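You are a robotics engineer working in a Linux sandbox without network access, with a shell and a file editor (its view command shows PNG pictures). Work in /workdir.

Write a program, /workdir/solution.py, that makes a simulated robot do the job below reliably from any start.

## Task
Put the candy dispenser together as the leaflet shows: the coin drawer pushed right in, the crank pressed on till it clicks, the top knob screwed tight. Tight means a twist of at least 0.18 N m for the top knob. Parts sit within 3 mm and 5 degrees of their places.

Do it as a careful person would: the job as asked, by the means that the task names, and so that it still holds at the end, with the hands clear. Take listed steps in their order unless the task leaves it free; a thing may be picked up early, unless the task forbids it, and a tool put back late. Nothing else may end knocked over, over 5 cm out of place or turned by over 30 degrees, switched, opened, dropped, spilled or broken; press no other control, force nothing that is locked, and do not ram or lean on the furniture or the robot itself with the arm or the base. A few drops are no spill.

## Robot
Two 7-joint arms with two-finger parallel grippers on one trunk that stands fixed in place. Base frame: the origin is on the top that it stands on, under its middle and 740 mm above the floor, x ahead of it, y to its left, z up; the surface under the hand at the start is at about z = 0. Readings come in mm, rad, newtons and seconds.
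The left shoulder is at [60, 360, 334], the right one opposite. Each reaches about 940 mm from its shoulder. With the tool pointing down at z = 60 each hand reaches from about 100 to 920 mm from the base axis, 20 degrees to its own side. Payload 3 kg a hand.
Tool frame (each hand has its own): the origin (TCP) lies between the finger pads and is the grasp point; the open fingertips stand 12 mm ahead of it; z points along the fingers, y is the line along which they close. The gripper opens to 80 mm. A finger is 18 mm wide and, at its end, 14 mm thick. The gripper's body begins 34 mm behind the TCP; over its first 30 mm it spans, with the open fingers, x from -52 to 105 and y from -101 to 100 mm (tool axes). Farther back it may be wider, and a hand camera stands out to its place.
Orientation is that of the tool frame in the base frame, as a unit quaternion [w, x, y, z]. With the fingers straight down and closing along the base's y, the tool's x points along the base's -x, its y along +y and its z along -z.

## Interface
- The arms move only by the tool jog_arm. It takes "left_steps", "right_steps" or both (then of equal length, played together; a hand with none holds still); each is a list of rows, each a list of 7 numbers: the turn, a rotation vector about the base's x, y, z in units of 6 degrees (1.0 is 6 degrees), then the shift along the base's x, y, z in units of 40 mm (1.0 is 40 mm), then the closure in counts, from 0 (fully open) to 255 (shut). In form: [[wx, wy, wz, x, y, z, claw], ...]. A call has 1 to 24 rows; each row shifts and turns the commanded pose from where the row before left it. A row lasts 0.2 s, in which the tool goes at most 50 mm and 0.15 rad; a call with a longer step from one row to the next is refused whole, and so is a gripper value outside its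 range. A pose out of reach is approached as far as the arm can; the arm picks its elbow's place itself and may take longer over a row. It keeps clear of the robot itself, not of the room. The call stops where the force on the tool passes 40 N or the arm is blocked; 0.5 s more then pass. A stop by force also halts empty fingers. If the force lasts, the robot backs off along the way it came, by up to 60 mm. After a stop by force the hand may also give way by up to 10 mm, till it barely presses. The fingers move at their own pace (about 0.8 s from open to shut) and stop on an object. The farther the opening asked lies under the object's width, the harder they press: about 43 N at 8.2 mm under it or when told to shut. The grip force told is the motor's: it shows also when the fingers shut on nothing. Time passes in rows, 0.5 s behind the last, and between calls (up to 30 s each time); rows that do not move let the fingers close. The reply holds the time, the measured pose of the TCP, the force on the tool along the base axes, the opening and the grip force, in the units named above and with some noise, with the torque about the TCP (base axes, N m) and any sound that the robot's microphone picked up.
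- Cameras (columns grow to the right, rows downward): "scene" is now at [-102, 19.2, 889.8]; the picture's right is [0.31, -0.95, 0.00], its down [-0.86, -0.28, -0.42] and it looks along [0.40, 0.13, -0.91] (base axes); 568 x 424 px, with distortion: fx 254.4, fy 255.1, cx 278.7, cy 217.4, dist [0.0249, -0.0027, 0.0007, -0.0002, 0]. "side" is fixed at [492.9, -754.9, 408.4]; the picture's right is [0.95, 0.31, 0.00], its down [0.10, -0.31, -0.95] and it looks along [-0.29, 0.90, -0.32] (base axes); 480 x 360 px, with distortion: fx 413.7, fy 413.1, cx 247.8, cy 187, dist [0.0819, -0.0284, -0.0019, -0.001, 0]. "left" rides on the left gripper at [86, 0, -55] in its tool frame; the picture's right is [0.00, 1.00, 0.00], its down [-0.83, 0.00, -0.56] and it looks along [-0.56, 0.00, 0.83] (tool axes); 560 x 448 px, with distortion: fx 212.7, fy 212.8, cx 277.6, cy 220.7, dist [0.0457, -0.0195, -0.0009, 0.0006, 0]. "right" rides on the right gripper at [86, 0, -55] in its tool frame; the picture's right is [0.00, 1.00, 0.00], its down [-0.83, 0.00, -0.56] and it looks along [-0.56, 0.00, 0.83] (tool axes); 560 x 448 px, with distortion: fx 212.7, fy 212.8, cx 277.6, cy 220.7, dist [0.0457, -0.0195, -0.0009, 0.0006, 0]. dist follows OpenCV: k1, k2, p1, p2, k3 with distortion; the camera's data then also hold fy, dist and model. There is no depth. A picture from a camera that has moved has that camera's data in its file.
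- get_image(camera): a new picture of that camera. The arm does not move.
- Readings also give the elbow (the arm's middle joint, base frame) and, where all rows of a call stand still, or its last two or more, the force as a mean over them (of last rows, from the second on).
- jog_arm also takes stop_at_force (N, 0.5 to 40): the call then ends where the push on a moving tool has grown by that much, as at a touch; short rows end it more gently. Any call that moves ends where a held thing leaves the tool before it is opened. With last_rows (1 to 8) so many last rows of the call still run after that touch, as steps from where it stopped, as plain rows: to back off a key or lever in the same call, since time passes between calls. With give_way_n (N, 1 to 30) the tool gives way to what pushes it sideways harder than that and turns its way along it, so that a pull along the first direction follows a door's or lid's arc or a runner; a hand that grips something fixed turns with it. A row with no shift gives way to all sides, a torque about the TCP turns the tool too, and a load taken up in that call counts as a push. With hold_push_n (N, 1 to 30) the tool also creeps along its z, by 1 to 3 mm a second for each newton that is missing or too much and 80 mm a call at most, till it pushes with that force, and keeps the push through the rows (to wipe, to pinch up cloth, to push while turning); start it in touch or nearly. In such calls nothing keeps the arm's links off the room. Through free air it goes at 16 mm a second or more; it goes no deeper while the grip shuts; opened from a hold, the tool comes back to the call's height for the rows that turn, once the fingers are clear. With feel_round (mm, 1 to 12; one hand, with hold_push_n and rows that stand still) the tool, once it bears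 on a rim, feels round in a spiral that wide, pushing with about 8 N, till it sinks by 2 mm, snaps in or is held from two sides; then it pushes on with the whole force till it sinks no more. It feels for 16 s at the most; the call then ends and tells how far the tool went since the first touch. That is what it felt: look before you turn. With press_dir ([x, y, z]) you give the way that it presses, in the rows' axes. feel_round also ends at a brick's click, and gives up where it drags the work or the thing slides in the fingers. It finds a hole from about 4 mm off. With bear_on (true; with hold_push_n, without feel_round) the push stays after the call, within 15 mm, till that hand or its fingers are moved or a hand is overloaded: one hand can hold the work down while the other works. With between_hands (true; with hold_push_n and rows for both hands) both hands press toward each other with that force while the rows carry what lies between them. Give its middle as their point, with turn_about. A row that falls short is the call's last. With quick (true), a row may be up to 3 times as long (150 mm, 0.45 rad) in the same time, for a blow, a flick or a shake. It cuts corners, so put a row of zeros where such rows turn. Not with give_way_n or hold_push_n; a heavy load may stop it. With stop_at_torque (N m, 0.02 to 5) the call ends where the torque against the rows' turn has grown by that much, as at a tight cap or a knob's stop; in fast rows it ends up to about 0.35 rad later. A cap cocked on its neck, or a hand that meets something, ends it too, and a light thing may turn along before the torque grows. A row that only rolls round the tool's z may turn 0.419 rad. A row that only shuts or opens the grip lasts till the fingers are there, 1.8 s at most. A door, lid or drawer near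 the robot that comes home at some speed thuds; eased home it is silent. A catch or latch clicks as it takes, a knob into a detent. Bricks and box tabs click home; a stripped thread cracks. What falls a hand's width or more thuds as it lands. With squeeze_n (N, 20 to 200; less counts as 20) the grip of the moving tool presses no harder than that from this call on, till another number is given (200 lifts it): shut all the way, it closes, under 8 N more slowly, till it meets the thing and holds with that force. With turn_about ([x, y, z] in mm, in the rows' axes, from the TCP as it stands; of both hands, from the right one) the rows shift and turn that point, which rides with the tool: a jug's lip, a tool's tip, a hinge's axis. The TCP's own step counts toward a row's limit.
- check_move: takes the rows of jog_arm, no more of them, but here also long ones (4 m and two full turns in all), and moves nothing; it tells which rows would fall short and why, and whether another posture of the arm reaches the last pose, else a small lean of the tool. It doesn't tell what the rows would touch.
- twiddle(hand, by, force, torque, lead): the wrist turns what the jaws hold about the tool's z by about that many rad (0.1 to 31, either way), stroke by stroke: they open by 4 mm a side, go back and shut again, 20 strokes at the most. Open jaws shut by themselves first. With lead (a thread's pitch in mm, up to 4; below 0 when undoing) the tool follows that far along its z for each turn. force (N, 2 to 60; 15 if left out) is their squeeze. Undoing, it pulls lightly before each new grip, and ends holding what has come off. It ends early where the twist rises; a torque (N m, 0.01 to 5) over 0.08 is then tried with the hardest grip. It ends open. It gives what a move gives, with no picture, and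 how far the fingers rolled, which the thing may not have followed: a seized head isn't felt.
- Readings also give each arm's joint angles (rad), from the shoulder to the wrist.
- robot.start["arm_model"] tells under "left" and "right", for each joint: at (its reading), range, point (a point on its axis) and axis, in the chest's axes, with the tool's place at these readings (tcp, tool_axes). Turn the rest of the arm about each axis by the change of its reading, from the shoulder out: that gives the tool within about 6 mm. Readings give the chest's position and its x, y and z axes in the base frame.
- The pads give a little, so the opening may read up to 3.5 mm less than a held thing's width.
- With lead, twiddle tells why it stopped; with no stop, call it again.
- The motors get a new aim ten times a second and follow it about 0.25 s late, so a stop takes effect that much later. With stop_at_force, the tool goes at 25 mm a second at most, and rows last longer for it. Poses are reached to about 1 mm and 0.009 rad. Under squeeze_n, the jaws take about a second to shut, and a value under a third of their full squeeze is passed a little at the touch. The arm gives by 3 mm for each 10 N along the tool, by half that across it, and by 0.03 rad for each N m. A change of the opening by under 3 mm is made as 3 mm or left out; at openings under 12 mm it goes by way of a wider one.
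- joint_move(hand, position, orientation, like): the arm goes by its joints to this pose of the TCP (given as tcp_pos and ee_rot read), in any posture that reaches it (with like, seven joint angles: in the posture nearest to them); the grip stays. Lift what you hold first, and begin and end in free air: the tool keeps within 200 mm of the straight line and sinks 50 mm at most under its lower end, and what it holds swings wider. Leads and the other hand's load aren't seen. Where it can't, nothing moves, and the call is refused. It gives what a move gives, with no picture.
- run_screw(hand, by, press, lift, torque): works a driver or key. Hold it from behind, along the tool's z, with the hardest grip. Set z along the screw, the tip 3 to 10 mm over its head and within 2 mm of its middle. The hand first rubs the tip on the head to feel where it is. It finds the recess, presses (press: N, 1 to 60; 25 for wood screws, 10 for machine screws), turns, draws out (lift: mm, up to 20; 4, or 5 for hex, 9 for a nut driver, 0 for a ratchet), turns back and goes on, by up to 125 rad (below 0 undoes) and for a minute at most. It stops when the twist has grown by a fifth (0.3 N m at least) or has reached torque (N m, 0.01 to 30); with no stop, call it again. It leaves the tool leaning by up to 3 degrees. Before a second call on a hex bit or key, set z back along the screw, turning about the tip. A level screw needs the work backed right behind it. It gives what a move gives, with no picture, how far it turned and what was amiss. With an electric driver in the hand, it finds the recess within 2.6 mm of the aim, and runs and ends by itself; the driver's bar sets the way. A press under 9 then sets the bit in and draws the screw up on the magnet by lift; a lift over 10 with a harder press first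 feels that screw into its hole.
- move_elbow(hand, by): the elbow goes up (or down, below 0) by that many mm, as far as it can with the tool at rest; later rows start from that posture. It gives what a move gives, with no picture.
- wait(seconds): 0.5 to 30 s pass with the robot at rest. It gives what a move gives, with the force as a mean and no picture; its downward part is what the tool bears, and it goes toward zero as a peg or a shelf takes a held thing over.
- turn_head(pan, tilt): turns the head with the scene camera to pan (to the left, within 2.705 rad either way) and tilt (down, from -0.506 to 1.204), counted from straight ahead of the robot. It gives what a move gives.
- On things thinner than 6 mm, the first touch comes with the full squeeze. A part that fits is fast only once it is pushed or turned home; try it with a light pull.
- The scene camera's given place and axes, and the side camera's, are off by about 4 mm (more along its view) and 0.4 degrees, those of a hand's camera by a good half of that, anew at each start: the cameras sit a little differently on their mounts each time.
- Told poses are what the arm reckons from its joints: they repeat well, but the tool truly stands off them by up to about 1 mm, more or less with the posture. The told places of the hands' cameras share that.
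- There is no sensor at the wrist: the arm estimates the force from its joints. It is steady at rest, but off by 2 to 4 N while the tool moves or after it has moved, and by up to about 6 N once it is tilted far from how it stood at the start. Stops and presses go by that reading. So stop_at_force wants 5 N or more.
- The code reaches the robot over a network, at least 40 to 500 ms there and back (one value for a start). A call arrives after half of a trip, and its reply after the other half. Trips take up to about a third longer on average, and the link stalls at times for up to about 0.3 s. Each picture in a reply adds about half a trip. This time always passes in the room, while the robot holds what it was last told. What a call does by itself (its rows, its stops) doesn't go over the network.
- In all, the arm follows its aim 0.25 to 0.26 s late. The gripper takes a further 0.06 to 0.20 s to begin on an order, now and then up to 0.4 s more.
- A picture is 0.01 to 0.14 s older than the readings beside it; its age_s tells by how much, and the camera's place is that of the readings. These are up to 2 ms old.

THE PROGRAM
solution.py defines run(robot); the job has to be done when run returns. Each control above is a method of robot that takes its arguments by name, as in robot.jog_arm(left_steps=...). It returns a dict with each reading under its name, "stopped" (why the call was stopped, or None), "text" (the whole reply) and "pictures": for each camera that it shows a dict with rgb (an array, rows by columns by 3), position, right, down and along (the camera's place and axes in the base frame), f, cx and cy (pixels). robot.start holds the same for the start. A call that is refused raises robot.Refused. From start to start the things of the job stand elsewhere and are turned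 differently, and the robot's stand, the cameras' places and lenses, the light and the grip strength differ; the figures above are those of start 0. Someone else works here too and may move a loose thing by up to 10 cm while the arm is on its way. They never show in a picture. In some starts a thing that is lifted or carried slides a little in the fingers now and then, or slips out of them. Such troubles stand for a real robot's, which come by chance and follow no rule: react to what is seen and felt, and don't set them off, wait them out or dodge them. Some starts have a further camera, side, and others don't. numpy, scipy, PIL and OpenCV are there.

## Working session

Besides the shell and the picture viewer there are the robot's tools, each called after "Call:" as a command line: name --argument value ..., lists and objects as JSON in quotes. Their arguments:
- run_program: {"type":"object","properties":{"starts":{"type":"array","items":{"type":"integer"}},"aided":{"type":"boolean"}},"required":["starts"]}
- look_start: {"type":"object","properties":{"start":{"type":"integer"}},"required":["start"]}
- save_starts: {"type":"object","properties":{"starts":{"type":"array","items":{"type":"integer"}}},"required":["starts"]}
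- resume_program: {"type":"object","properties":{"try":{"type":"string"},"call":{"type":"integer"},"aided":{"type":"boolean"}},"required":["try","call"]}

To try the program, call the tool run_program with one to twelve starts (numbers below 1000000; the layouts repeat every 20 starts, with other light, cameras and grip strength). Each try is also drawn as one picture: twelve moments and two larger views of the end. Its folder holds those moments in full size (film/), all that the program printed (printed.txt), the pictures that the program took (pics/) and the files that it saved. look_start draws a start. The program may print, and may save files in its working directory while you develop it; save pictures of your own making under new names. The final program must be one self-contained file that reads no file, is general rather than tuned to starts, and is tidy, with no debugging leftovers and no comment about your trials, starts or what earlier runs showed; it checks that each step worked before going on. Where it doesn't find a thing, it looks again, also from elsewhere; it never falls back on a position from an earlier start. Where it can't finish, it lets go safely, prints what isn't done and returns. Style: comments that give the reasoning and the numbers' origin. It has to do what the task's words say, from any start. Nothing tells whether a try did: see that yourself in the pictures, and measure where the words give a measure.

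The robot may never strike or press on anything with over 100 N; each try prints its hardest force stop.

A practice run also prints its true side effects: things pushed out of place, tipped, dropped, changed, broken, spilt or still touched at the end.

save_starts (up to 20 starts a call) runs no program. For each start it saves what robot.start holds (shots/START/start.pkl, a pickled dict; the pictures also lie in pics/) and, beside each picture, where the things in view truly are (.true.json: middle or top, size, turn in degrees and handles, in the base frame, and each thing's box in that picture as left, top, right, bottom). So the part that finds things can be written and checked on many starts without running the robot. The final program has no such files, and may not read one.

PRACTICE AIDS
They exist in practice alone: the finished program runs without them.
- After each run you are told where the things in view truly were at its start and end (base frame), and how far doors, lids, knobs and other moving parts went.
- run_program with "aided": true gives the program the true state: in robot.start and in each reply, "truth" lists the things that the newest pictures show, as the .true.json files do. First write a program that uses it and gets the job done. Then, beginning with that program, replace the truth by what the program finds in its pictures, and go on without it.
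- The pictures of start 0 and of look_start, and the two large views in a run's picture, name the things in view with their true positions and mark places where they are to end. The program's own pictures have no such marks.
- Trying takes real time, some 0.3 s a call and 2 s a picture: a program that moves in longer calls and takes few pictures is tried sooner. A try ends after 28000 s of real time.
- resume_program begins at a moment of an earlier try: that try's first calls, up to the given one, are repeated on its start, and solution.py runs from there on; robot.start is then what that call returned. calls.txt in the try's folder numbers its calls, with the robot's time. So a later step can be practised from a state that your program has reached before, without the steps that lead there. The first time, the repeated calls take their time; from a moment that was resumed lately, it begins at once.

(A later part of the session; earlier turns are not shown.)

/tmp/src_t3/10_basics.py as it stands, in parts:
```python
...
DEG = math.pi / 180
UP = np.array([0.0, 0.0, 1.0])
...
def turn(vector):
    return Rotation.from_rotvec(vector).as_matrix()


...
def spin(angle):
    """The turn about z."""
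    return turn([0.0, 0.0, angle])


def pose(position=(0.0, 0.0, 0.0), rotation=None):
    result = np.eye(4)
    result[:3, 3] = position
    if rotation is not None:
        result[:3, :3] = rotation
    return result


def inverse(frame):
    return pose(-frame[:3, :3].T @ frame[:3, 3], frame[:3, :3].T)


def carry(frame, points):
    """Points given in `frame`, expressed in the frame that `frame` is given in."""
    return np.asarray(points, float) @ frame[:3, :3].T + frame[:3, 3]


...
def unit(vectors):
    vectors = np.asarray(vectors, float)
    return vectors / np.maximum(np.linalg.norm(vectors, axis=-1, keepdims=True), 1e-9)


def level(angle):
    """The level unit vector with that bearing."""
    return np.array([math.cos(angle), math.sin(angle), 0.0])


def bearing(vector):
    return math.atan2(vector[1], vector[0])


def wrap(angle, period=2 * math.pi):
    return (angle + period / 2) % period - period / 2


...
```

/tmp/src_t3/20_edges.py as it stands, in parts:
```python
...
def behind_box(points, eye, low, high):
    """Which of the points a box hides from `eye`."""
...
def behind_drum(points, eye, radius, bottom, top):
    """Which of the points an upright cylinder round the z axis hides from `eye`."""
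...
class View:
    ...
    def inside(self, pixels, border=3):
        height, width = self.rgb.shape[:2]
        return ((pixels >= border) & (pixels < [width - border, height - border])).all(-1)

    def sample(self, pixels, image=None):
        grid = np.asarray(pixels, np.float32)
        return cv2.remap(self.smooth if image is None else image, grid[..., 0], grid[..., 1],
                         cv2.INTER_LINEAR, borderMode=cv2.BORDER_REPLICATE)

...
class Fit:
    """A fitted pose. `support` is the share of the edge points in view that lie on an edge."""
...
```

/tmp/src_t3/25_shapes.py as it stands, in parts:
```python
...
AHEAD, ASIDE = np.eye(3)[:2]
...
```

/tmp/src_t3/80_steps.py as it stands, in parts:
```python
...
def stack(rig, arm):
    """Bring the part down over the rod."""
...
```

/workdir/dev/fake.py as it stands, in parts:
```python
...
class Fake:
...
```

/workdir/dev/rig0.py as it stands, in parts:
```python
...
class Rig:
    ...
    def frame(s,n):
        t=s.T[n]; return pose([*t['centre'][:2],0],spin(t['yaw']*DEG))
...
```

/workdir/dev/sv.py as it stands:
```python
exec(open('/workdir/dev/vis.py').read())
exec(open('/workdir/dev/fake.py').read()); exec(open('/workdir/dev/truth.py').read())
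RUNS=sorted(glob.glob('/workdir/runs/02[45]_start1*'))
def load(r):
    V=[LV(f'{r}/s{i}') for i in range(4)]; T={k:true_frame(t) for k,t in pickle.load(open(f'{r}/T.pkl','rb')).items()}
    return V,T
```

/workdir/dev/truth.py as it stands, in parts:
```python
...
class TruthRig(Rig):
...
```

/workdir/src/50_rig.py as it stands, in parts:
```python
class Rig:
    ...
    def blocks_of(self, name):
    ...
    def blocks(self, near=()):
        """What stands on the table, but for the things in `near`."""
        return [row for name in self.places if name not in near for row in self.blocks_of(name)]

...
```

```bash
cd /workdir && cat > src/27_finding.py <<'E'


# ---------------------------------------------------------------------------
# Finding things: each has a pattern of colours that is slid over maps of the table
# ---------------------------------------------------------------------------

CELL = 3.0                                       # of the maps
WORKSPACE = np.array([[-60.0, -780.0], [720.0, 780.0]])


def ramp(value, low, high):
    return np.clip((value - low) / (high - low), 0.0, 1.0)


def colour_kinds(view):
    """How well each pixel goes with each kind of surface, from 0 to 1.

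    Light and colour cast differ, so colours are taken against the table's, in logarithms.
    """
    logs = np.log(view.smooth + 4.0)
    ground = np.stack(np.meshgrid(np.arange(130, 520, 8), np.arange(-440, 441, 8), [0]), -1).reshape(-1, 3)
    pixels = view.pixels(ground)
    samples = view.sample(pixels[view.inside(pixels) & ~view.hidden(ground)][None], logs)[0]
    greenness = samples[:, 1] - samples[:, ::2].mean(1)
    logs = logs - np.median(samples[greenness > 0.6 * np.percentile(greenness, 85)], 0)
    bright, redder, bluer = logs[..., 1], logs[..., 0] - logs[..., 1], logs[..., 2] - logs[..., 1]
    red = ramp(redder, 0.5, 0.9)
    dark = ramp(-bright, 0.45, 0.8) * (1 - red)
    yellow = ramp(redder - bluer, 0.2, 0.45) * (1 - red) * (1 - dark)
    plain = (1 - red) * (1 - dark) * (1 - yellow)
    grey = plain * np.maximum(ramp(redder + bluer, 0.08, 0.22), ramp(bright, 0.45, 0.7))
    return dict(red=red, dark=dark, yellow=yellow, grey=grey, table=plain - grey, white=grey * ramp(bright, -0.05, 0.25),
                haze=plain * ramp(bluer, 0.0, 0.09))


def hoops(*radii):
    return np.array([radius * level(angle)[:2] for radius in radii
                     for angle in np.linspace(0.0, 2 * math.pi, max(6, round(radius)), endpoint=False)])


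def patch(x0, x1, y0, y1):
    return np.array([(x, y) for x in np.arange(x0, x1 + 0.1, CELL) for y in np.arange(y0, y1 + 0.1, CELL)])


def both_sides(points):
    return np.concatenate([points, points * [1.0, -1.0]])


def spokes(first, half):
    return np.array([radius * level((first + third + side) * DEG)[:2]
                     for third in (0, 120, 240) for side in (-half, 0, half) for radius in (21, 27)])


class Pattern:
    """A way for a thing to lie. `rest` is its pose then, `turns` are the bearings that differ.

    Each clue gives a kind of surface, the height and the points at which it is looked for,
    and whether it must be there or must not.
    """

    def __init__(self, clues, turns=(0.0,), rest=None):
        self.clues, self.turns, self.rest = clues, np.array(turns) * DEG, pose() if rest is None else rest


ALL_ROUND = range(0, 360, 10)
PATTERNS = {   # the large ones first, since what is found hides what lies behind it
    "base": [Pattern([("red", 120, hoops(24, 38, 48), True), ("red", 120, hoops(70, 88), False)])],
    "leaflet": [Pattern([("white", 0, patch(-204, 204, -91, -82), True), ("table", 0, patch(-204, 204, -111, -102), True),
                         *(("table", 0, patch(side * 228 - 12, side * 228 + 12, -105, -90), True) for side in (-1, 1))],
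                        range(0, 360, 3))],
    "dome": [Pattern([("red", 8, hoops(20, 32, 42), True), ("red", 8, hoops(52, 58), False)])],
    "guard": [Pattern([("yellow", 0, hoops(37), True), ("yellow", 0, spokes(60, 9), True),
                       ("yellow", 0, np.concatenate([spokes(0, 28), hoops(47)]), False)], range(0, 120, 8))],
    "wheel": [Pattern([("white", 8, hoops(37), True), ("white", 8, spokes(60, 22), True),
                       ("white", 8, spokes(0, 14), False), ("white", 8, hoops(48), False)], range(0, 120, 8))],
    "gasket": [Pattern([("dark", 8, hoops(44.5), True), ("dark", 8, hoops(15, 30), False), ("dark", 8, hoops(58), False)])],
    "drawer": [Pattern([("dark", 16, patch(-51, 0, -26, 26), True), ("dark", 16, patch(8, 23, -4.5, 4.5), True),
                        ("dark", 16, both_sides(patch(12, 27, 16, 31)), False),
                        ("dark", 16, np.concatenate([both_sides(patch(-51, -9, 37, 40)), patch(-65, -62, -27, 27)]), False)],
                       ALL_ROUND)],
    "ring": [Pattern([("grey", 8, hoops(37.6), True), ("table", 8, hoops(8, 16, 25), True), ("table", 8, hoops(50), True)])],
    "globe": [Pattern([("haze", 50, hoops(15, 30, 42, 53), True), ("haze", 50, hoops(72, 82), False),
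                       ("white", 50, hoops(15, 30, 42, 53), False), ("haze", 100, hoops(22, 30), True)])],
    "crank": [Pattern([("grey", 16, patch(6, 9, -19.5, 19.5), True), ("grey", 16, patch(-9, -3, -3, 3), True),
                       ("grey", 16, both_sides(patch(-12, -6, 15, 24)), False),
                       ("grey", 16, np.concatenate([patch(20, 23, -24, 24), both_sides(patch(0, 15, 31, 34)),
                                                    patch(-24, -21, -9, 9)]), False)],
                      ALL_ROUND, pose([-13.0, 0.0, 11.7], turn(11 * DEG * ASIDE))),   # it lies with its hub raised
              Pattern([("grey", 28, patch(-3, 3, -19.5, 19.5), True), ("grey", 28, both_sides(patch(-3, 3, 15, 21)), True),
                       ("grey", 28, both_sides(patch(-24, 24, 12, 15))[:, ::-1], False),
                       ("grey", 28, both_sides(patch(-6, 6, 31, 34)), False)],
                      range(0, 180, 10), pose(rotation=turn(-90 * DEG * ASIDE)))],    # or stands on its hub
    "knob": [Pattern([("grey", 22, hoops(3, 7, 10), True), ("grey", 22, hoops(18, 21), False),
                      ("table", 22, hoops(27, 33), True)])],
}


class Maps:
    """What the views show on level planes over a part of the table."""

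    def __init__(self, views, bounds=WORKSPACE):
        self.views = views
        self.cells = np.stack(np.meshgrid(*(np.arange(low, high, CELL) for low, high in bounds.T), [0.0], indexing="ij"),
                              -1)[:, :, 0]
        self.kinds = [colour_kinds(view) for view in views]
        self.planes = {}

    def plane(self, z):
        """For each view, the cells' pixels and how much it counts there: most where it looks straight down."""
        if z not in self.planes:
            self.planes[z] = []
            for view in self.views:
                points = self.cells + z * UP
                pixels, sparse = view.pixels(points), points[1::3, 1::3]
                shown = ~view.hidden(sparse.reshape(-1, 3), margin=3.0).reshape(sparse.shape[:2])
                shown = cv2.resize(shown.astype(np.float32), points.shape[1::-1]) * view.inside(pixels)
                self.planes[z].append((pixels, (shown * unit(view.eye - points)[..., 2] ** 4).astype(np.float32)))
        return self.planes[z]

    def layer(self, kind, z):
        """The weighted sum of that kind over the views, and the sum of the weights."""
        plane = self.plane(z)
        return (sum(weight * view.sample(pixels, kinds[kind])
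                    for view, kinds, (pixels, weight) in zip(self.views, self.kinds, plane)),
                sum(weight for _, weight in plane))

    def hide(self, blocks):
        """From now on, leave out what lies in or behind these blocks."""
        for view in self.views:
            view.blocked.append(lambda points, eye: behind_blocks(points, eye, blocks))
        self.planes = {}

    def find(self, name, allowed):
        """The pose at which the thing's pattern fits best among the allowed cells; its support is 1 at best."""
        best = Fit(None, 0.0, 0)
        for pattern in PATTERNS[name]:
            layers = [self.layer(kind, z) for kind, z, _, _ in pattern.clues]
            for angle in pattern.turns:
                score = allowed.astype(np.float32)
                for (_, _, points, wanted), layer in zip(pattern.clues, layers):
                    offsets = np.round(points @ spin(angle)[:2, :2].T / CELL).astype(int)
                    half = np.abs(offsets).max(0)
                    kernel = np.zeros(2 * half + 1, np.float32)
                    np.add.at(kernel, tuple((offsets + half).T), 1.0 / len(offsets))
                    there, seen = (cv2.filter2D(image, -1, kernel, borderType=cv2.BORDER_CONSTANT) for image in layer)
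                    share = there / (seen + 0.03)
                    score *= share if wanted else 1 - share
                cell = np.unravel_index(np.argmax(score), score.shape)
                if score[cell] > best.support:
                    best = Fit(pose(self.cells[cell], spin(angle)) @ pattern.rest, float(score[cell]), 0)
        return best

    def table(self):
        """The corners of the table's top: the hull of the largest green patch."""
        there, seen = self.layer("table", 0)
        green = cv2.morphologyEx((there > 0.6 * seen + 0.02).astype(np.uint8), cv2.MORPH_OPEN, np.ones((9, 9), np.uint8))
        _, labels, stats, _ = cv2.connectedComponentsWithStats(green)
        patch_cells = self.cells[labels == 1 + np.argmax(stats[1:, cv2.CC_STAT_AREA])]
        return cv2.convexHull(patch_cells[:, :2].astype(np.float32))[:, 0]


def depth_within(corners, points):
    """How far inside a convex polygon the points are."""
    sides = unit(np.roll(corners, -1, 0) - corners)
    inward = sides[:, ::-1] * [-1.0, 1.0]
    return (points[..., :2] @ inward.T - (corners * inward).sum(1)).min(-1)
E
cat >> src/30_arms.py <<'E'


def behind_blocks(points, eye, blocks):
    """Which of the points any of the blocks holds or hides from `eye`."""
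    hidden = np.zeros(len(points), bool)
    for x, y, angle, half_x, half_y, radius, top in blocks:
        to_block = inverse(pose([x, y, 0.0], spin(angle)))
        local, source = carry(to_block, points), carry(to_block, eye)
        if half_x or half_y:
            corner = np.array([half_x + radius, half_y + radius, top])
            hidden |= behind_box(local, source, -corner, corner)
        else:
            hidden |= behind_drum(local, source, radius, 0.0, top)
    return hidden
E
cat > dev/t4.py <<'E'
exec(open('/workdir/dev/sv.py').read())
import time
for r in RUNS[int(sys.argv[1])::int(sys.argv[2])]:
    V,T=load(r); g=TruthRig(Fake(int(r[-2:]))); t0=time.time()
    M=Maps(V); M.hide(g.fixed); tab=M.table(); ok=depth_within(tab,M.cells)>5
    s=''
    for name in PATTERNS:
        f=M.find(name,ok); F=T[name]
        mid=[13,0,0] if name=='crank' else [0,0,0]
        d=np.linalg.norm((carry(f.frame,mid)-carry(F,mid))[:2]); per={'wheel':120,'guard':120}.get(name,360)
        a=wrap(bearing(f.frame[:3,1])-bearing(F[:3,1]),per*DEG)/DEG
        far=M.find(name,ok&(np.linalg.norm((M.cells-F[:3,3])[...,:2],axis=2)>45)) if name!='leaflet' else f
        s+='%s %.2f/%.2f %d%s%s| '%(name[:3],f.support,far.support,d,(',%d'%a if len(PATTERNS[name][0].turns)>1 else ''),'U' if f.frame[2,0]>.5 else '')
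        g.places[name]=F; M.hide(g.blocks_of(name))
    print(r[-3:],s,tab.min(0),tab.max(0),round(time.time()-t0),flush=True)
E
(OMP_NUM_THREADS=1 python3 dev/t4.py 0 2 > /tmp/o1 2>&1 & OMP_NUM_THREADS=1 python3 dev/t4.py 1 2 > /tmp/o2 2>&1; wait); cat /tmp/o1 /tmp/o2
```

```text
100 bas 0.71/0.51 3| lea 0.56/0.56 7,0| dom 0.95/0.59 3| gua 0.88/0.18 2,-1| whe 0.87/0.53 3,1| gas 0.72/0.63 3| dra 0.52/0.45 1,1| rin 0.83/0.23 2| glo 0.48/0.33 9| cra 0.88/0.78 3,4U| kno 0.78/0.71 3|  [ -60. -447.] [684. 747.] 24
102 bas 0.77/0.50 11| lea 0.77/0.77 5,-1| dom 0.95/0.42 1| gua 0.77/0.14 3,3| whe 0.90/0.51 1,-2| gas 0.86/0.69 2| dra 0.64/0.51 31,146| rin 0.89/0.23 2| glo 0.54/0.28 9| cra 0.94/0.76 3,-4| kno 0.91/0.66 2|  [ -60. -447.] [705. 747.] 23
104 bas 0.69/0.54 6| lea 0.66/0.66 6,0| dom 0.93/0.36 2| gua 0.89/0.17 3,-2| whe 0.86/0.60 2,3| gas 0.87/0.72 2| dra 0.58/0.46 6,2| rin 0.75/0.22 1| glo 0.38/0.25 9| cra 0.76/0.76 344,-167| kno 0.68/0.62 2|  [ -60. -744.] [693. 447.] 22
106 bas 0.76/0.49 6| lea 0.76/0.76 4,0| dom 0.91/0.46 1| gua 0.92/0.15 3,-2| whe 0.91/0.59 2,0| gas 0.88/0.55 1| dra 0.61/0.47 8,-2| rin 0.72/0.20 2| glo 0.40/0.25 1| cra 0.86/0.76 1,8| kno 0.92/0.65 1|  [ -60. -597.] [702. 597.] 23
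108 bas 0.84/0.47 3| lea 0.76/0.76 5,-1| dom 0.93/0.48 2| gua 0.92/0.14 2,-2| whe 0.87/0.54 1,-4| gas 0.89/0.59 1| dra 0.67/0.43 3,0| rin 0.83/0.25 3| glo 0.54/0.26 5| cra 0.91/0.79 2,0| kno 0.89/0.78 1|  [ -60. -450.] [684. 747.] 22
110 bas 0.61/0.54 25| lea 0.78/0.78 3,0| dom 0.94/0.47 5| gua 0.89/0.17 2,-4| whe 0.89/0.55 4,-3| gas 0.87/0.57 0| dra 0.68/0.59 5,-2| rin 0.86/0.28 1| glo 0.39/0.25 4| cra 0.81/0.76 1,-2| kno 0.91/0.67 2|  [ -60. -546.] [693. 645.] 23
112 bas 0.80/0.53 7| lea 0.77/0.77 8,1| dom 0.92/0.57 4| gua 0.92/0.17 3,0| whe 0.84/0.56 5,2| gas 0.92/0.57 3| dra 0.68/0.30 3,3| rin 0.59/0.23 3| glo 0.45/0.25 12| cra 0.92/0.77 3,-5| kno 0.89/0.70 5|  [ -60. -549.] [693. 645.] 23
114 bas 0.79/0.49 9| lea 0.71/0.71 3,-1| dom 0.94/0.37 2| gua 0.92/0.14 2,-1| whe 0.89/0.52 4,2| gas 0.86/0.56 1| dra 0.61/0.37 6,-11| rin 0.81/0.23 1| glo 0.51/0.24 5| cra 0.75/0.75 582,-131| kno 0.90/0.71 4|  [ -60. -450.] [690. 747.] 23
101 bas 0.80/0.49 6| lea 0.74/0.74 6,0| dom 0.95/0.62 2| gua 0.88/0.17 3,2| whe 0.87/0.57 2,0| gas 0.92/0.62 2| dra 0.51/0.46 31,152| rin 0.75/0.27 2| glo 0.49/0.38 5| cra 0.92/0.77 2,0| kno 0.94/0.63 2|  [ -60. -447.] [702. 747.] 24
103 bas 0.76/0.50 14| lea 0.73/0.73 5,0| dom 0.93/0.32 4| gua 0.84/0.13 2,0| whe 0.80/0.52 4,2| gas 0.87/0.68 1| dra 0.53/0.53 374,2| rin 0.86/0.22 2| glo 0.47/0.26 13| cra 0.89/0.78 2,-4| kno 0.92/0.65 2|  [ -60. -450.] [705. 744.] 23
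105 bas 0.77/0.48 7| lea 0.66/0.66 9,-1| dom 0.94/0.36 1| gua 0.92/0.15 1,1| whe 0.75/0.56 4,-3| gas 0.90/0.61 1| dra 0.73/0.60 3,0| rin 0.84/0.27 3| glo 0.46/0.25 5| cra 0.92/0.79 1,-4| kno 0.89/0.68 3|  [ -60. -597.] [702. 594.] 22
107 bas 0.84/0.47 4| lea 0.72/0.72 4,0| dom 0.95/0.38 2| gua 0.93/0.15 2,1| whe 0.80/0.58 0,1| gas 0.87/0.62 5| dra 0.50/0.42 21,43| rin 0.83/0.27 2| glo 0.42/0.29 7| cra 0.94/0.72 2,-3| kno 0.93/0.63 3|  [ -60. -744.] [705. 447.] 23
109 bas 0.73/0.52 6| lea 0.70/0.70 4,0| dom 0.94/0.54 2| gua 0.90/0.18 2,0| whe 0.83/0.58 4,0| gas 0.85/0.61 2| dra 0.60/0.39 4,3| rin 0.82/0.24 1| glo 0.35/0.25 8| cra 0.78/0.78 758,-25| kno 0.83/0.67 0|  [ -60. -594.] [705. 597.] 23
111 bas 0.73/0.55 13| lea 0.66/0.66 6,1| dom 0.93/0.29 3| gua 0.74/0.15 2,-1| whe 0.70/0.53 5,-3| gas 0.86/0.52 0| dra 0.57/0.49 1,-2| rin 0.89/0.25 2| glo 0.57/0.25 11| cra 0.91/0.76 3,0| kno 0.93/0.65 1|  [ -60. -549.] [702. 645.] 23
113 bas 0.69/0.54 5| lea 0.78/0.78 7,0| dom 0.91/0.57 1| gua 0.91/0.15 2,-3| whe 0.86/0.55 2,3| gas 0.85/0.58 1| dra 0.65/0.50 0,4| rin 0.91/0.26 3| glo 0.44/0.27 1| cra 0.90/0.76 2,2| kno 0.91/0.61 3|  [ -60. -648.] [684. 546.] 22
115 bas 0.81/0.46 10| lea 0.75/0.75 2,0| dom 0.93/0.49 2| gua 0.92/0.15 2,0| whe 0.90/0.56 1,3| gas 0.93/0.58 3| dra 0.58/0.31 8,0| rin 0.85/0.19 2| glo 0.52/0.26 13| cra 0.93/0.77 2,0| kno 0.92/0.72 2|  [ -60. -450.] [675. 744.] 22
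```

```bash
cd /workdir && wc -l src/*.py dev/*.py && cat build.sh && cat src/10_basics.py src/20_edges.py
```

```text
   100 src/10_basics.py
   359 src/20_edges.py
   165 src/25_shapes.py
   166 src/27_finding.py
   146 src/30_arms.py
   298 src/40_motion.py
    81 src/50_rig.py
   126 src/70_grips.py
   109 src/75_plans.py
   106 src/77_station.py
   162 src/80_steps.py
    98 src/85_front.py
    51 dev/ba.py
    16 dev/e1.py
    30 dev/e10.py
     6 dev/e11.py
    11 dev/e12.py
    18 dev/e13.py
    32 dev/e2.py
    23 dev/e3.py
    46 dev/e4.py
    16 dev/e5.py
    22 dev/e6.py
    19 dev/e7.py
    39 dev/e8.py
    38 dev/e9.py
    23 dev/fake.py
    29 dev/geo.py
    29 dev/kin.py
     7 dev/lay.py
   109 dev/models.py
    15 dev/mont.py
    66 dev/rig0.py
     6 dev/sv.py
    18 dev/t1.py
     9 dev/t2.py
    28 dev/t3.py
    15 dev/t4.py
    51 dev/truth.py
    39 dev/vis.py
    13 dev/why.py
    50 dev/xlib.py
  2790 total
#!/bin/bash
cd /workdir; cat src/*.py "$@" > solution.py; python3 -c "import ast;ast.parse(open('solution.py').read())"
import math

import cv2
import numpy as np
from scipy.spatial.transform import Rotation

# Lengths are in mm, angles in rad, forces in N. A pose is a 4 x 4 matrix.

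DEG = math.pi / 180
UP = np.array([0.0, 0.0, 1.0])
HANDS = ("left", "right")


class Trouble(Exception):
    """A step did not work. The caller tries again, or gives up safely."""


def turn(vector):
    return Rotation.from_rotvec(vector).as_matrix()


def turn_vector(matrix):
    return Rotation.from_matrix(matrix).as_rotvec()


def spin(angle):
    """The turn about z."""
    return turn([0.0, 0.0, angle])


def pose(position=(0.0, 0.0, 0.0), rotation=None):
    result = np.eye(4)
    result[:3, 3] = position
    if rotation is not None:
        result[:3, :3] = rotation
    return result


def inverse(frame):
    return pose(-frame[:3, :3].T @ frame[:3, 3], frame[:3, :3].T)


def carry(frame, points):
    """Points given in `frame`, expressed in the frame that `frame` is given in."""
    return np.asarray(points, float) @ frame[:3, :3].T + frame[:3, 3]


def shifted(frame, shift):
    """The same orientation, moved by `shift` along the outer axes."""
    return pose(frame[:3, 3] + shift, frame[:3, :3])


def nudged(frame, change):
    """Moved by change[:3] and turned by change[3:], both along its own axes."""
    return frame @ pose(change[:3], turn(change[3:]))


def between(start, end, share):
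    """A pose on the straight way from `start` to `end`."""
    swing = turn_vector(end[:3, :3] @ start[:3, :3].T)
    return pose(start[:3, 3] + share * (end[:3, 3] - start[:3, 3]), turn(share * swing) @ start[:3, :3])


def apart(first, second):
    """The distance and the angle between two poses."""
    return (float(np.linalg.norm(first[:3, 3] - second[:3, 3])),
            float(np.linalg.norm(turn_vector(first[:3, :3].T @ second[:3, :3]))))


def unit(vectors):
    vectors = np.asarray(vectors, float)
    return vectors / np.maximum(np.linalg.norm(vectors, axis=-1, keepdims=True), 1e-9)


def level(angle):
    """The level unit vector with that bearing."""
    return np.array([math.cos(angle), math.sin(angle), 0.0])


def bearing(vector):
    return math.atan2(vector[1], vector[0])


def wrap(angle, period=2 * math.pi):
    return (angle + period / 2) % period - period / 2


def tilt_of(frame):
    """How far the frame's z leans from upright."""
    return math.acos(max(-1.0, min(1.0, frame[2, 2])))


def tool_pose(position, heading, lean=0.0):
    """A tool pose with the camera's side towards `heading` and the jaws closing level.

    With lean 0 the fingers point down. A positive lean swings them towards the
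    camera's side, which raises the camera till it looks down on them from above;
    a negative one lowers the camera till it looks at them from behind.
    """
    return pose(position, spin(heading) @ turn([0.0, -lean, 0.0]) @ np.diag([1.0, -1.0, -1.0]))


# ---------------------------------------------------------------------------
# Measuring in pictures: a model's edges are laid on the picture and pulled onto it
# ---------------------------------------------------------------------------

# How red, green and blue change from the inner side of an edge to its outer side.
DARK = (0.33, 0.34, 0.33)      # a dark thing on lighter ground
LIGHT = (-0.33, -0.34, -0.33)
BLACK = (-0.5, 1.3, -0.5)      # black plastic on the green table, and not its own glossy rims
RED = (-0.5, 0.5, 0.0)
YELLOW = (-0.4, -0.1, 0.5)
METAL = (-0.9, 0.8, -0.2)      # a face that mirrors the room, beside the green of the table
GREY = (-1.7, 2.1, -0.55)      # the same by hue alone, where highlights would mislead
ANY = (0.0, 0.0, 0.0)          # a change of any kind


class Edges:
    """Sample points on a thing's edges, in its own frame.

    `out` points from the inner side across the edge. `faces` holds the normals
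    of the two faces that meet there. An outline edge counts only where just one
    of them is turned to the camera, a crease wherever one is.
    """

    FIELDS = ("point", "along", "out", "colour", "faces", "crease")

    def __init__(self, point, along, out, colour, faces, crease):
        count = len(point)
        self.point = np.asarray(point, float)
        self.along, self.out, self.colour = (
            np.broadcast_to(np.asarray(item, float), (count, 3)) for item in (along, out, colour))
        self.faces = np.broadcast_to(np.asarray(faces, float), (count, 2, 3))
        self.crease = np.broadcast_to(crease, (count,))

    def __add__(self, other):
        return Edges(*(np.concatenate([getattr(self, name), getattr(other, name)]) for name in self.FIELDS))

    def only(self, keep):
        return Edges(*(getattr(self, name)[keep] for name in self.FIELDS))

    def placed(self, frame):
        rotation = frame[:3, :3].T
        return Edges(carry(frame, self.point), self.along @ rotation, self.out @ rotation,
                     self.colour, self.faces @ rotation, self.crease)

    def facing(self, eye):
        """Those that show from `eye`; outline edges get the `out` that leaves the thing."""
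        lit = np.einsum("nfk,nk->nf", self.faces, eye - self.point) > 0
        outline = lit[:, 0] != lit[:, 1]
        out = np.where(self.crease[:, None], self.out, self.faces.sum(1))
        edges = Edges(self.point, self.along, out, self.colour, self.faces, self.crease)
        return edges.only(np.where(self.crease, lit.any(1), outline))


def join(parts):
    parts = list(parts)
    return sum(parts[1:], parts[0])


def line(start, end, face, out, colour, crease=True, step=2.0):
    """A straight edge of the face with normal `face`, whose neighbour has the normal `out`."""
    start, end = np.asarray(start, float), np.asarray(end, float)
    count = max(2, round(np.linalg.norm(end - start) / step))
    share = (np.arange(count)[:, None] + 0.5) / count
    faces = (face, face) if crease else (face, out)
    return Edges(start + share * (end - start), unit(end - start), out, colour, faces, crease)


def circle(radius, z, colour, crease=True, inner=False, top=True, span=(0.0, 2 * math.pi), step=3.0):
    """The rim of a level face round the z axis; `inner` if the face lies outside it."""
    count = max(round((span[1] - span[0]) * radius / step), round((span[1] - span[0]) * 2.5), 2)
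    angle = span[0] + (span[1] - span[0]) * (np.arange(count) + 0.5) / count
    radial = np.stack([np.cos(angle), np.sin(angle), 0 * angle], 1)
    out = -radial if inner else radial
    face = np.broadcast_to(UP if top else -UP, out.shape)
    return Edges(radius * radial + z * UP, np.cross(UP, radial), out, colour,
                 np.stack([face, face if crease else out], 1), crease)


def box_outline(low, high, colour, trim=1.0):
    """The twelve edges of a box, as outline edges, without their last `trim` mm."""
    axes, bounds, parts = np.eye(3), np.array([low, high], float), []
    for k in range(3):
        i, j = (k + 1) % 3, (k + 2) % 3
        for a in (0, 1):
            for b in (0, 1):
                foot = axes[i] * bounds[a, i] + axes[j] * bounds[b, j]
                parts.append(line(foot + axes[k] * (low[k] + trim), foot + axes[k] * (high[k] - trim),
                                  axes[i] * (2 * a - 1), axes[j] * (2 * b - 1), colour, crease=False))
    return join(parts)


def swell(edges, eye, radius):
    """The outline that shows once these outline edges are rounded with that radius."""
    normal = unit(np.cross(edges.along, eye - edges.point))
    normal *= np.where((normal * edges.out).sum(1) < 0, -1.0, 1.0)[:, None]
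    return Edges(edges.point + radius * normal, edges.along, normal, edges.colour, edges.faces, edges.crease)


def rounded_box(low, high, radius, eye, colour):
    core = box_outline(np.array(low) + radius, np.array(high) - radius, colour, trim=0.0)
    return swell(core.facing(eye), eye, radius)


def shaft(start, end, radius, eye, colour, step=2.0):
    """The two sides of a cylinder."""
    across = unit(np.cross(np.subtract(end, start), eye - start))
    return join(swell(line(start, end, across, side * across, colour, step=step), eye, radius) for side in (-1, 1))


def ball(centre, radius, eye, colour, count=90):
    """The outline of a sphere."""
    way = unit(eye - centre)
    near = min(radius / np.linalg.norm(eye - centre), 0.99)
    first = unit(np.cross(way, np.eye(3)[np.argmin(np.abs(way))]))
    angle = np.linspace(0.0, 2 * math.pi, count, endpoint=False)[:, None]
    out = np.cos(angle) * first + np.sin(angle) * np.cross(way, first)
    return Edges(centre + radius * (near * way + math.sqrt(1 - near ** 2) * out), np.cross(way, out), out,
                 colour, (way, way), True)


def sheen(core, radius, span, eye, up):
    """Where chrome, rounded about the edges `core`, turns from mirroring the room to mirroring the table.

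    Its true outline cannot be seen: that mirrors the very green that lies behind it.
    """
    angle = np.linspace(0.0, span, 25)[None, :, None]
    normal = np.cos(angle) * core.faces[:, :1] + np.sin(angle) * core.faces[:, 1:]
    sight = unit(eye - core.point)
    seen = np.maximum((normal * sight[:, None]).sum(2), 0.0)
    rise = 2 * seen * (normal @ up) - (sight @ up)[:, None] + 0.08   # of the mirrored ray, over the table's edge
    row, k = np.nonzero((rise[:, :-1] > 0) != (rise[:, 1:] > 0))
    onward = normal[row, k + 1] - normal[row, k]
    border = unit(normal[row, k] + onward * (rise[row, k] / (rise[row, k] - rise[row, k + 1]))[:, None])
    return Edges(core.point[row] + radius * border, core.along[row], unit(onward) * np.sign(rise[row, k])[:, None],
                 GREY, np.stack([border, border], 1), True)


def panel(corners, face, colour, step=2.0):
    """The border of a convex flat patch, without the last millimetre at its corners."""
    corners, parts = np.array(corners, float), []
    for start, end in zip(corners, np.roll(corners, -1, 0)):
        along = unit(end - start)
        out = np.cross(along, face)
        out *= np.sign(out @ (start - corners.mean(0)))
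        parts.append(line(start + along, end - along, face, out, colour, step=step))
    return join(parts)


def behind_box(points, eye, low, high):
    """Which of the points a box hides from `eye`."""
    way = eye - points
    way = np.where(np.abs(way) < 1e-9, 1e-9, way)
    first, second = (np.asarray(low) - points) / way, (np.asarray(high) - points) / way
    enter, leave = np.minimum(first, second).max(1), np.maximum(first, second).min(1)
    return (enter < leave) & (leave > 0.01) & (enter < 1)


def behind_drum(points, eye, radius, bottom, top):
    """Which of the points an upright cylinder round the z axis hides from `eye`."""
    way = eye - points
    rise = np.where(np.abs(way[:, 2]) < 1e-9, 1e-9, way[:, 2])
    ends = np.stack([(bottom - points[:, 2]) / rise, (top - points[:, 2]) / rise])
    enter, leave = np.maximum(ends.min(0), 0.01), np.minimum(ends.max(0), 1.0)
    nearest = -(points[:, :2] * way[:, :2]).sum(1) / np.maximum((way[:, :2] ** 2).sum(1), 1e-9)
    share = np.clip(nearest, enter, leave)
    return (enter < leave) & (np.linalg.norm(points[:, :2] + share[:, None] * way[:, :2], axis=1) < radius)


def behind_balls(points, eye, balls):
    """Which of the points any of the balls (rows of x, y, z, radius) hides from `eye`."""
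    way, to_ball = (points - eye)[:, None], balls[:, :3] - eye
    share = np.clip((way * to_ball).sum(2) / (way ** 2).sum(2), 0.0, 1.0)
    return (np.linalg.norm(share[..., None] * way - to_ball, axis=2) < balls[:, 3]).any(1)


class View:
    """A picture with its lens and the pose of its camera (x right, y down, z ahead)."""

    def __init__(self, picture, camera, tool=None, gap=None):
        self.rgb = picture["rgb"]
        self.smooth = cv2.GaussianBlur(self.rgb.astype(np.float32), (0, 0), 0.6)
        self.focal = np.array([picture["f"], picture.get("fy", picture["f"])])
        self.centre = np.array([picture["cx"], picture["cy"]])
        self.dist = np.array(picture.get("dist", [0.0] * 5), float)
        self.camera, self.tool, self.gap = camera, tool, gap
        self.blocked = []   # further things in the way: functions of (points, eye)

    @property
    def eye(self):
        return self.camera[:3, 3]

    def pixels(self, points):
        """Where the points show; far outside the picture for those beside or behind the camera."""
        local = (np.asarray(points, float) - self.eye) @ self.camera[:3, :3]
        depth = np.maximum(local[..., 2], 1e-3)
        x, y = local[..., 0] / depth, local[..., 1] / depth
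        square = np.minimum(x * x + y * y, 3.2)   # the lens's polynomial holds only to the corners
        k1, k2, p1, p2, k3 = self.dist
        gain = 1 + square * (k1 + square * (k2 + square * k3))
        flat = np.stack([x * gain + 2 * p1 * x * y + p2 * (square + 2 * x * x),
                         y * gain + p1 * (square + 2 * y * y) + 2 * p2 * x * y], -1)
        return np.clip(flat * self.focal + self.centre, -2e4, 2e4)

    def inside(self, pixels, border=3):
        height, width = self.rgb.shape[:2]
        return ((pixels >= border) & (pixels < [width - border, height - border])).all(-1)

    def sample(self, pixels, image=None):
        grid = np.asarray(pixels, np.float32)
        return cv2.remap(self.smooth if image is None else image, grid[..., 0], grid[..., 1],
                         cv2.INTER_LINEAR, borderMode=cv2.BORDER_REPLICATE)

    def hidden(self, points, margin=1.0):
        """Which of the points lie behind the camera's own hand or another known thing."""
        result = np.zeros(len(points), bool)
        if self.tool is not None:
            to_tool = inverse(self.tool)
            local, eye = carry(to_tool, points), carry(to_tool, self.eye)
            for low, high in hand_boxes(self.gap):
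                result |= behind_box(local, eye, low - margin, high + margin)
        for blocks in self.blocked:
            result |= blocks(points, self.eye)
        return result

    def normals(self, edges):
        """The pixels of the edge points, and the unit vectors across the edges there, outwards."""
        pixels = self.pixels(edges.point)
        along = unit(self.pixels(edges.point + 0.1 * edges.along) - pixels)
        across = np.stack([along[:, 1], -along[:, 0]], 1)
        outward = ((self.pixels(edges.point + 0.1 * edges.out) - pixels) * across).sum(1)
        return pixels, across * np.where(outward < 0, -1.0, 1.0)[:, None]

    def find_edges(self, pixels, across, colour, reach):
        """For each point, how many pixels off the edge lies (within `reach`), and its contrast."""
        steps = np.arange(-reach - 1.0, reach + 1.01, 0.5)
        along = across[:, ::-1] * [1.0, -1.0]
        grid = pixels[:, None] + steps[None, :, None] * across[:, None]
        profile = sum(self.sample(grid + side * along[:, None]) for side in (-1.0, 0.0, 1.0)) / 3
        slope = profile[:, 2:] - profile[:, :-2]
        strength = np.where(colour.any(1)[:, None], np.einsum("nsk,nk->ns", slope, colour),
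                            np.linalg.norm(slope, axis=2) / math.sqrt(3))
        middle = strength[:, 1:-1]
        peak = (middle >= strength[:, :-2]) & (middle >= strength[:, 2:])
        # Of two edges of like contrast, the nearer one is taken.
        best = np.argmax(np.where(peak, middle, 0.0) * (1 - 0.5 * (steps[2:-2] / reach) ** 2), 1)
        rows = np.arange(len(pixels))
        before, top, after = (strength[rows, best + k] for k in range(3))
        vertex = 0.25 * (before - after) / np.minimum(before - 2 * top + after, -1e-6)
        return steps[best + 2] + np.clip(vertex, -0.5, 0.5), np.where(peak[rows, best], np.maximum(top, 0), 0.0)


class Fit:
    """A fitted pose. `support` is the share of the edge points in view that lie on an edge."""

    def __init__(self, frame, support, count):
        self.frame, self.support, self.count = frame, support, count


def fit(views, shape, guess, spread, reach=(6, 4, 2.5, 1.5, 1.5), faint=6.0, own_hand=True):
    """The pose near `guess` at which the edges of `shape` lie best on those in the views.

    shape(eye, up) gives the edges that show from a point, both in the thing's own frame.
    `spread` is how far the guess may be off: three shifts and three turns along its
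    own axes, 0 for what is known. `reach` is the width of the search in each round,
    in pixels, and `faint` the contrast below which an edge counts for less.
    """
    spread = np.maximum(np.asarray(spread, float), 1e-6)
    change, support, count = np.zeros(6), 0.0, 0
    for width in reach:
        frame = nudged(guess, change)
        slopes, offsets, trust = [], [], []
        for view in views:
            local = shape(carry(inverse(frame), view.eye), frame[2, :3])
            edges = local.placed(frame)
            keep = view.inside(view.pixels(edges.point))
            if own_hand:
                keep &= ~view.hidden(edges.point)
            if not keep.any():
                continue
            local, edges = local.only(keep), edges.only(keep)
            pixels, across = view.normals(edges)
            offset, contrast = view.find_edges(pixels, across, edges.colour, width)
            moves = [view.pixels(carry(nudged(guess, change + 1e-3 * step), local.point)) - pixels
                     for step in np.eye(6)]
            slopes.append(np.stack([(move * across).sum(1) / 1e-3 for move in moves], 1))
            offsets.append(offset)
            trust.append(np.minimum(contrast / faint, 1.0) ** 2)
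        if not slopes:
            return Fit(frame, 0.0, 0)
        slopes, offsets, trust = np.concatenate(slopes), np.concatenate(offsets), np.concatenate(trust)
        step = np.zeros(6)
        for scale in np.geomspace(width, max(width / 5, 0.35), 6):
            # Neighbouring points share their errors, so each counts as good to a pixel only.
            weight = trust / (1 + ((offsets - slopes @ step) / scale) ** 2) ** 2
            step = np.linalg.solve((slopes.T * weight) @ slopes + np.diag(spread ** -2.0),
                                   (slopes.T * weight) @ offsets - change / spread ** 2)
        change += step
        support = float(np.mean(trust * (np.abs(offsets - slopes @ step) < 0.8)))
        count = len(offsets)
    return Fit(nudged(guess, change), support, count)


def best_fit(views, shape, guess, spread, apart_by=3.0, **options):
    """The best of several fits that begin round the guess: a small thing's edges are easily mistaken."""
    starts = [np.zeros(3)] + [apart_by * level(k * 60 * DEG) for k in range(6)]
    return max((fit(views, shape, shifted(guess, start), spread, **options) for start in starts),
               key=lambda found: found.support)


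# ---------------------------------------------------------------------------
# The hand's own shape, and where its camera truly sits
# ---------------------------------------------------------------------------

# The hand camera in the tool frame, as the robot tells it on average.
MOUNT = pose([85.6, 0.0, -54.6], np.array([[0.0, -0.8273, -0.5618], [1.0, 0.0, 0.0], [0.0, -0.5618, 0.8273]]))


def hand_boxes(gap):
    """The body and the fingers as they show to the hand's camera: boxes in the tool frame."""
    boxes = [(np.array([-21.0, -102.0, -100.0]), np.array([21.0, 102.0, -34.0]))]
    for inner, outer, back, front in ((0.0, 15.0, -6.0, 10.5), (8.0, 21.0, -14.0, -6.0), (12.0, 27.0, -34.0, -14.0)):
        for side in (-1, 1):
            near, far = sorted((side * (gap / 2 + inner), side * (gap / 2 + outer)))
            boxes.append((np.array([-9.0, near, back]), np.array([9.0, far, front])))
    return boxes


def finger_edges(gap):
    """The edges of both fingers that face the camera, as measured in pictures of the hand."""
    parts = []
    for side in (-1, 1):
        def edge(start, end, out, colour, step):
            start, end = ((x, side * (gap / 2 + y), z) for x, y, z in (start, end))
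            return line(start, end, (1.0, 0.0, 0.0), unit([out[0], side * out[1], out[2]]), colour, step=step)

        parts += [
            edge((8.8, 9.5, -3.9), (8.8, 9.5, 8.6), (0, 1, 0), DARK, 0.5),       # black pad against white finger
            edge((8.8, 14.6, -3.9), (8.8, 14.6, 8.6), (0, 1, 0), ANY, 1.0),      # the finger's outer side
            edge((8.8, 2.0, 10.03), (8.8, 8.0, 10.03), (0, 0, 1), DARK, 0.5),    # the pad's end
            edge((8.8, 10.5, 10.14), (8.8, 13.5, 10.14), (0, 0, 1), ANY, 0.5),   # the finger's end
            edge((7.5, 8.49, -5.03), (-7.5, 8.49, -5.03), (0, 1, -1), DARK, 0.7),   # the pad's back
            edge((9.0, 16.9, -6.94), (10.3, 24.84, -20.89), (0, 1, 1), ANY, 1.0),   # the slant above it
            edge((10.5, 25.42, -23.44), (10.5, 25.42, -29.44), (0, 1, 0), ANY, 1.0),
        ]
    return join(parts)


def true_mount(picture, gap):
    """The camera's pose in the tool frame, from where the open fingers show in its picture.

    The told mount is off by a few mm, which is more than the parts' play.
    """
    view, edges = View(picture, MOUNT), finger_edges(gap)
    fits = [fit([view], lambda eye, up: edges, pose([0.0, y, z]), [2, 2, 2, 0.004, 0.004, 0.004], faint=15.0)
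            for y in (-2.5, 0.0, 2.5) for z in (-2.5, 0.0, 2.5)]
    best = max(fits, key=lambda found: found.support)
    return Fit(inverse(best.frame) @ MOUNT, best.support, best.count)
```

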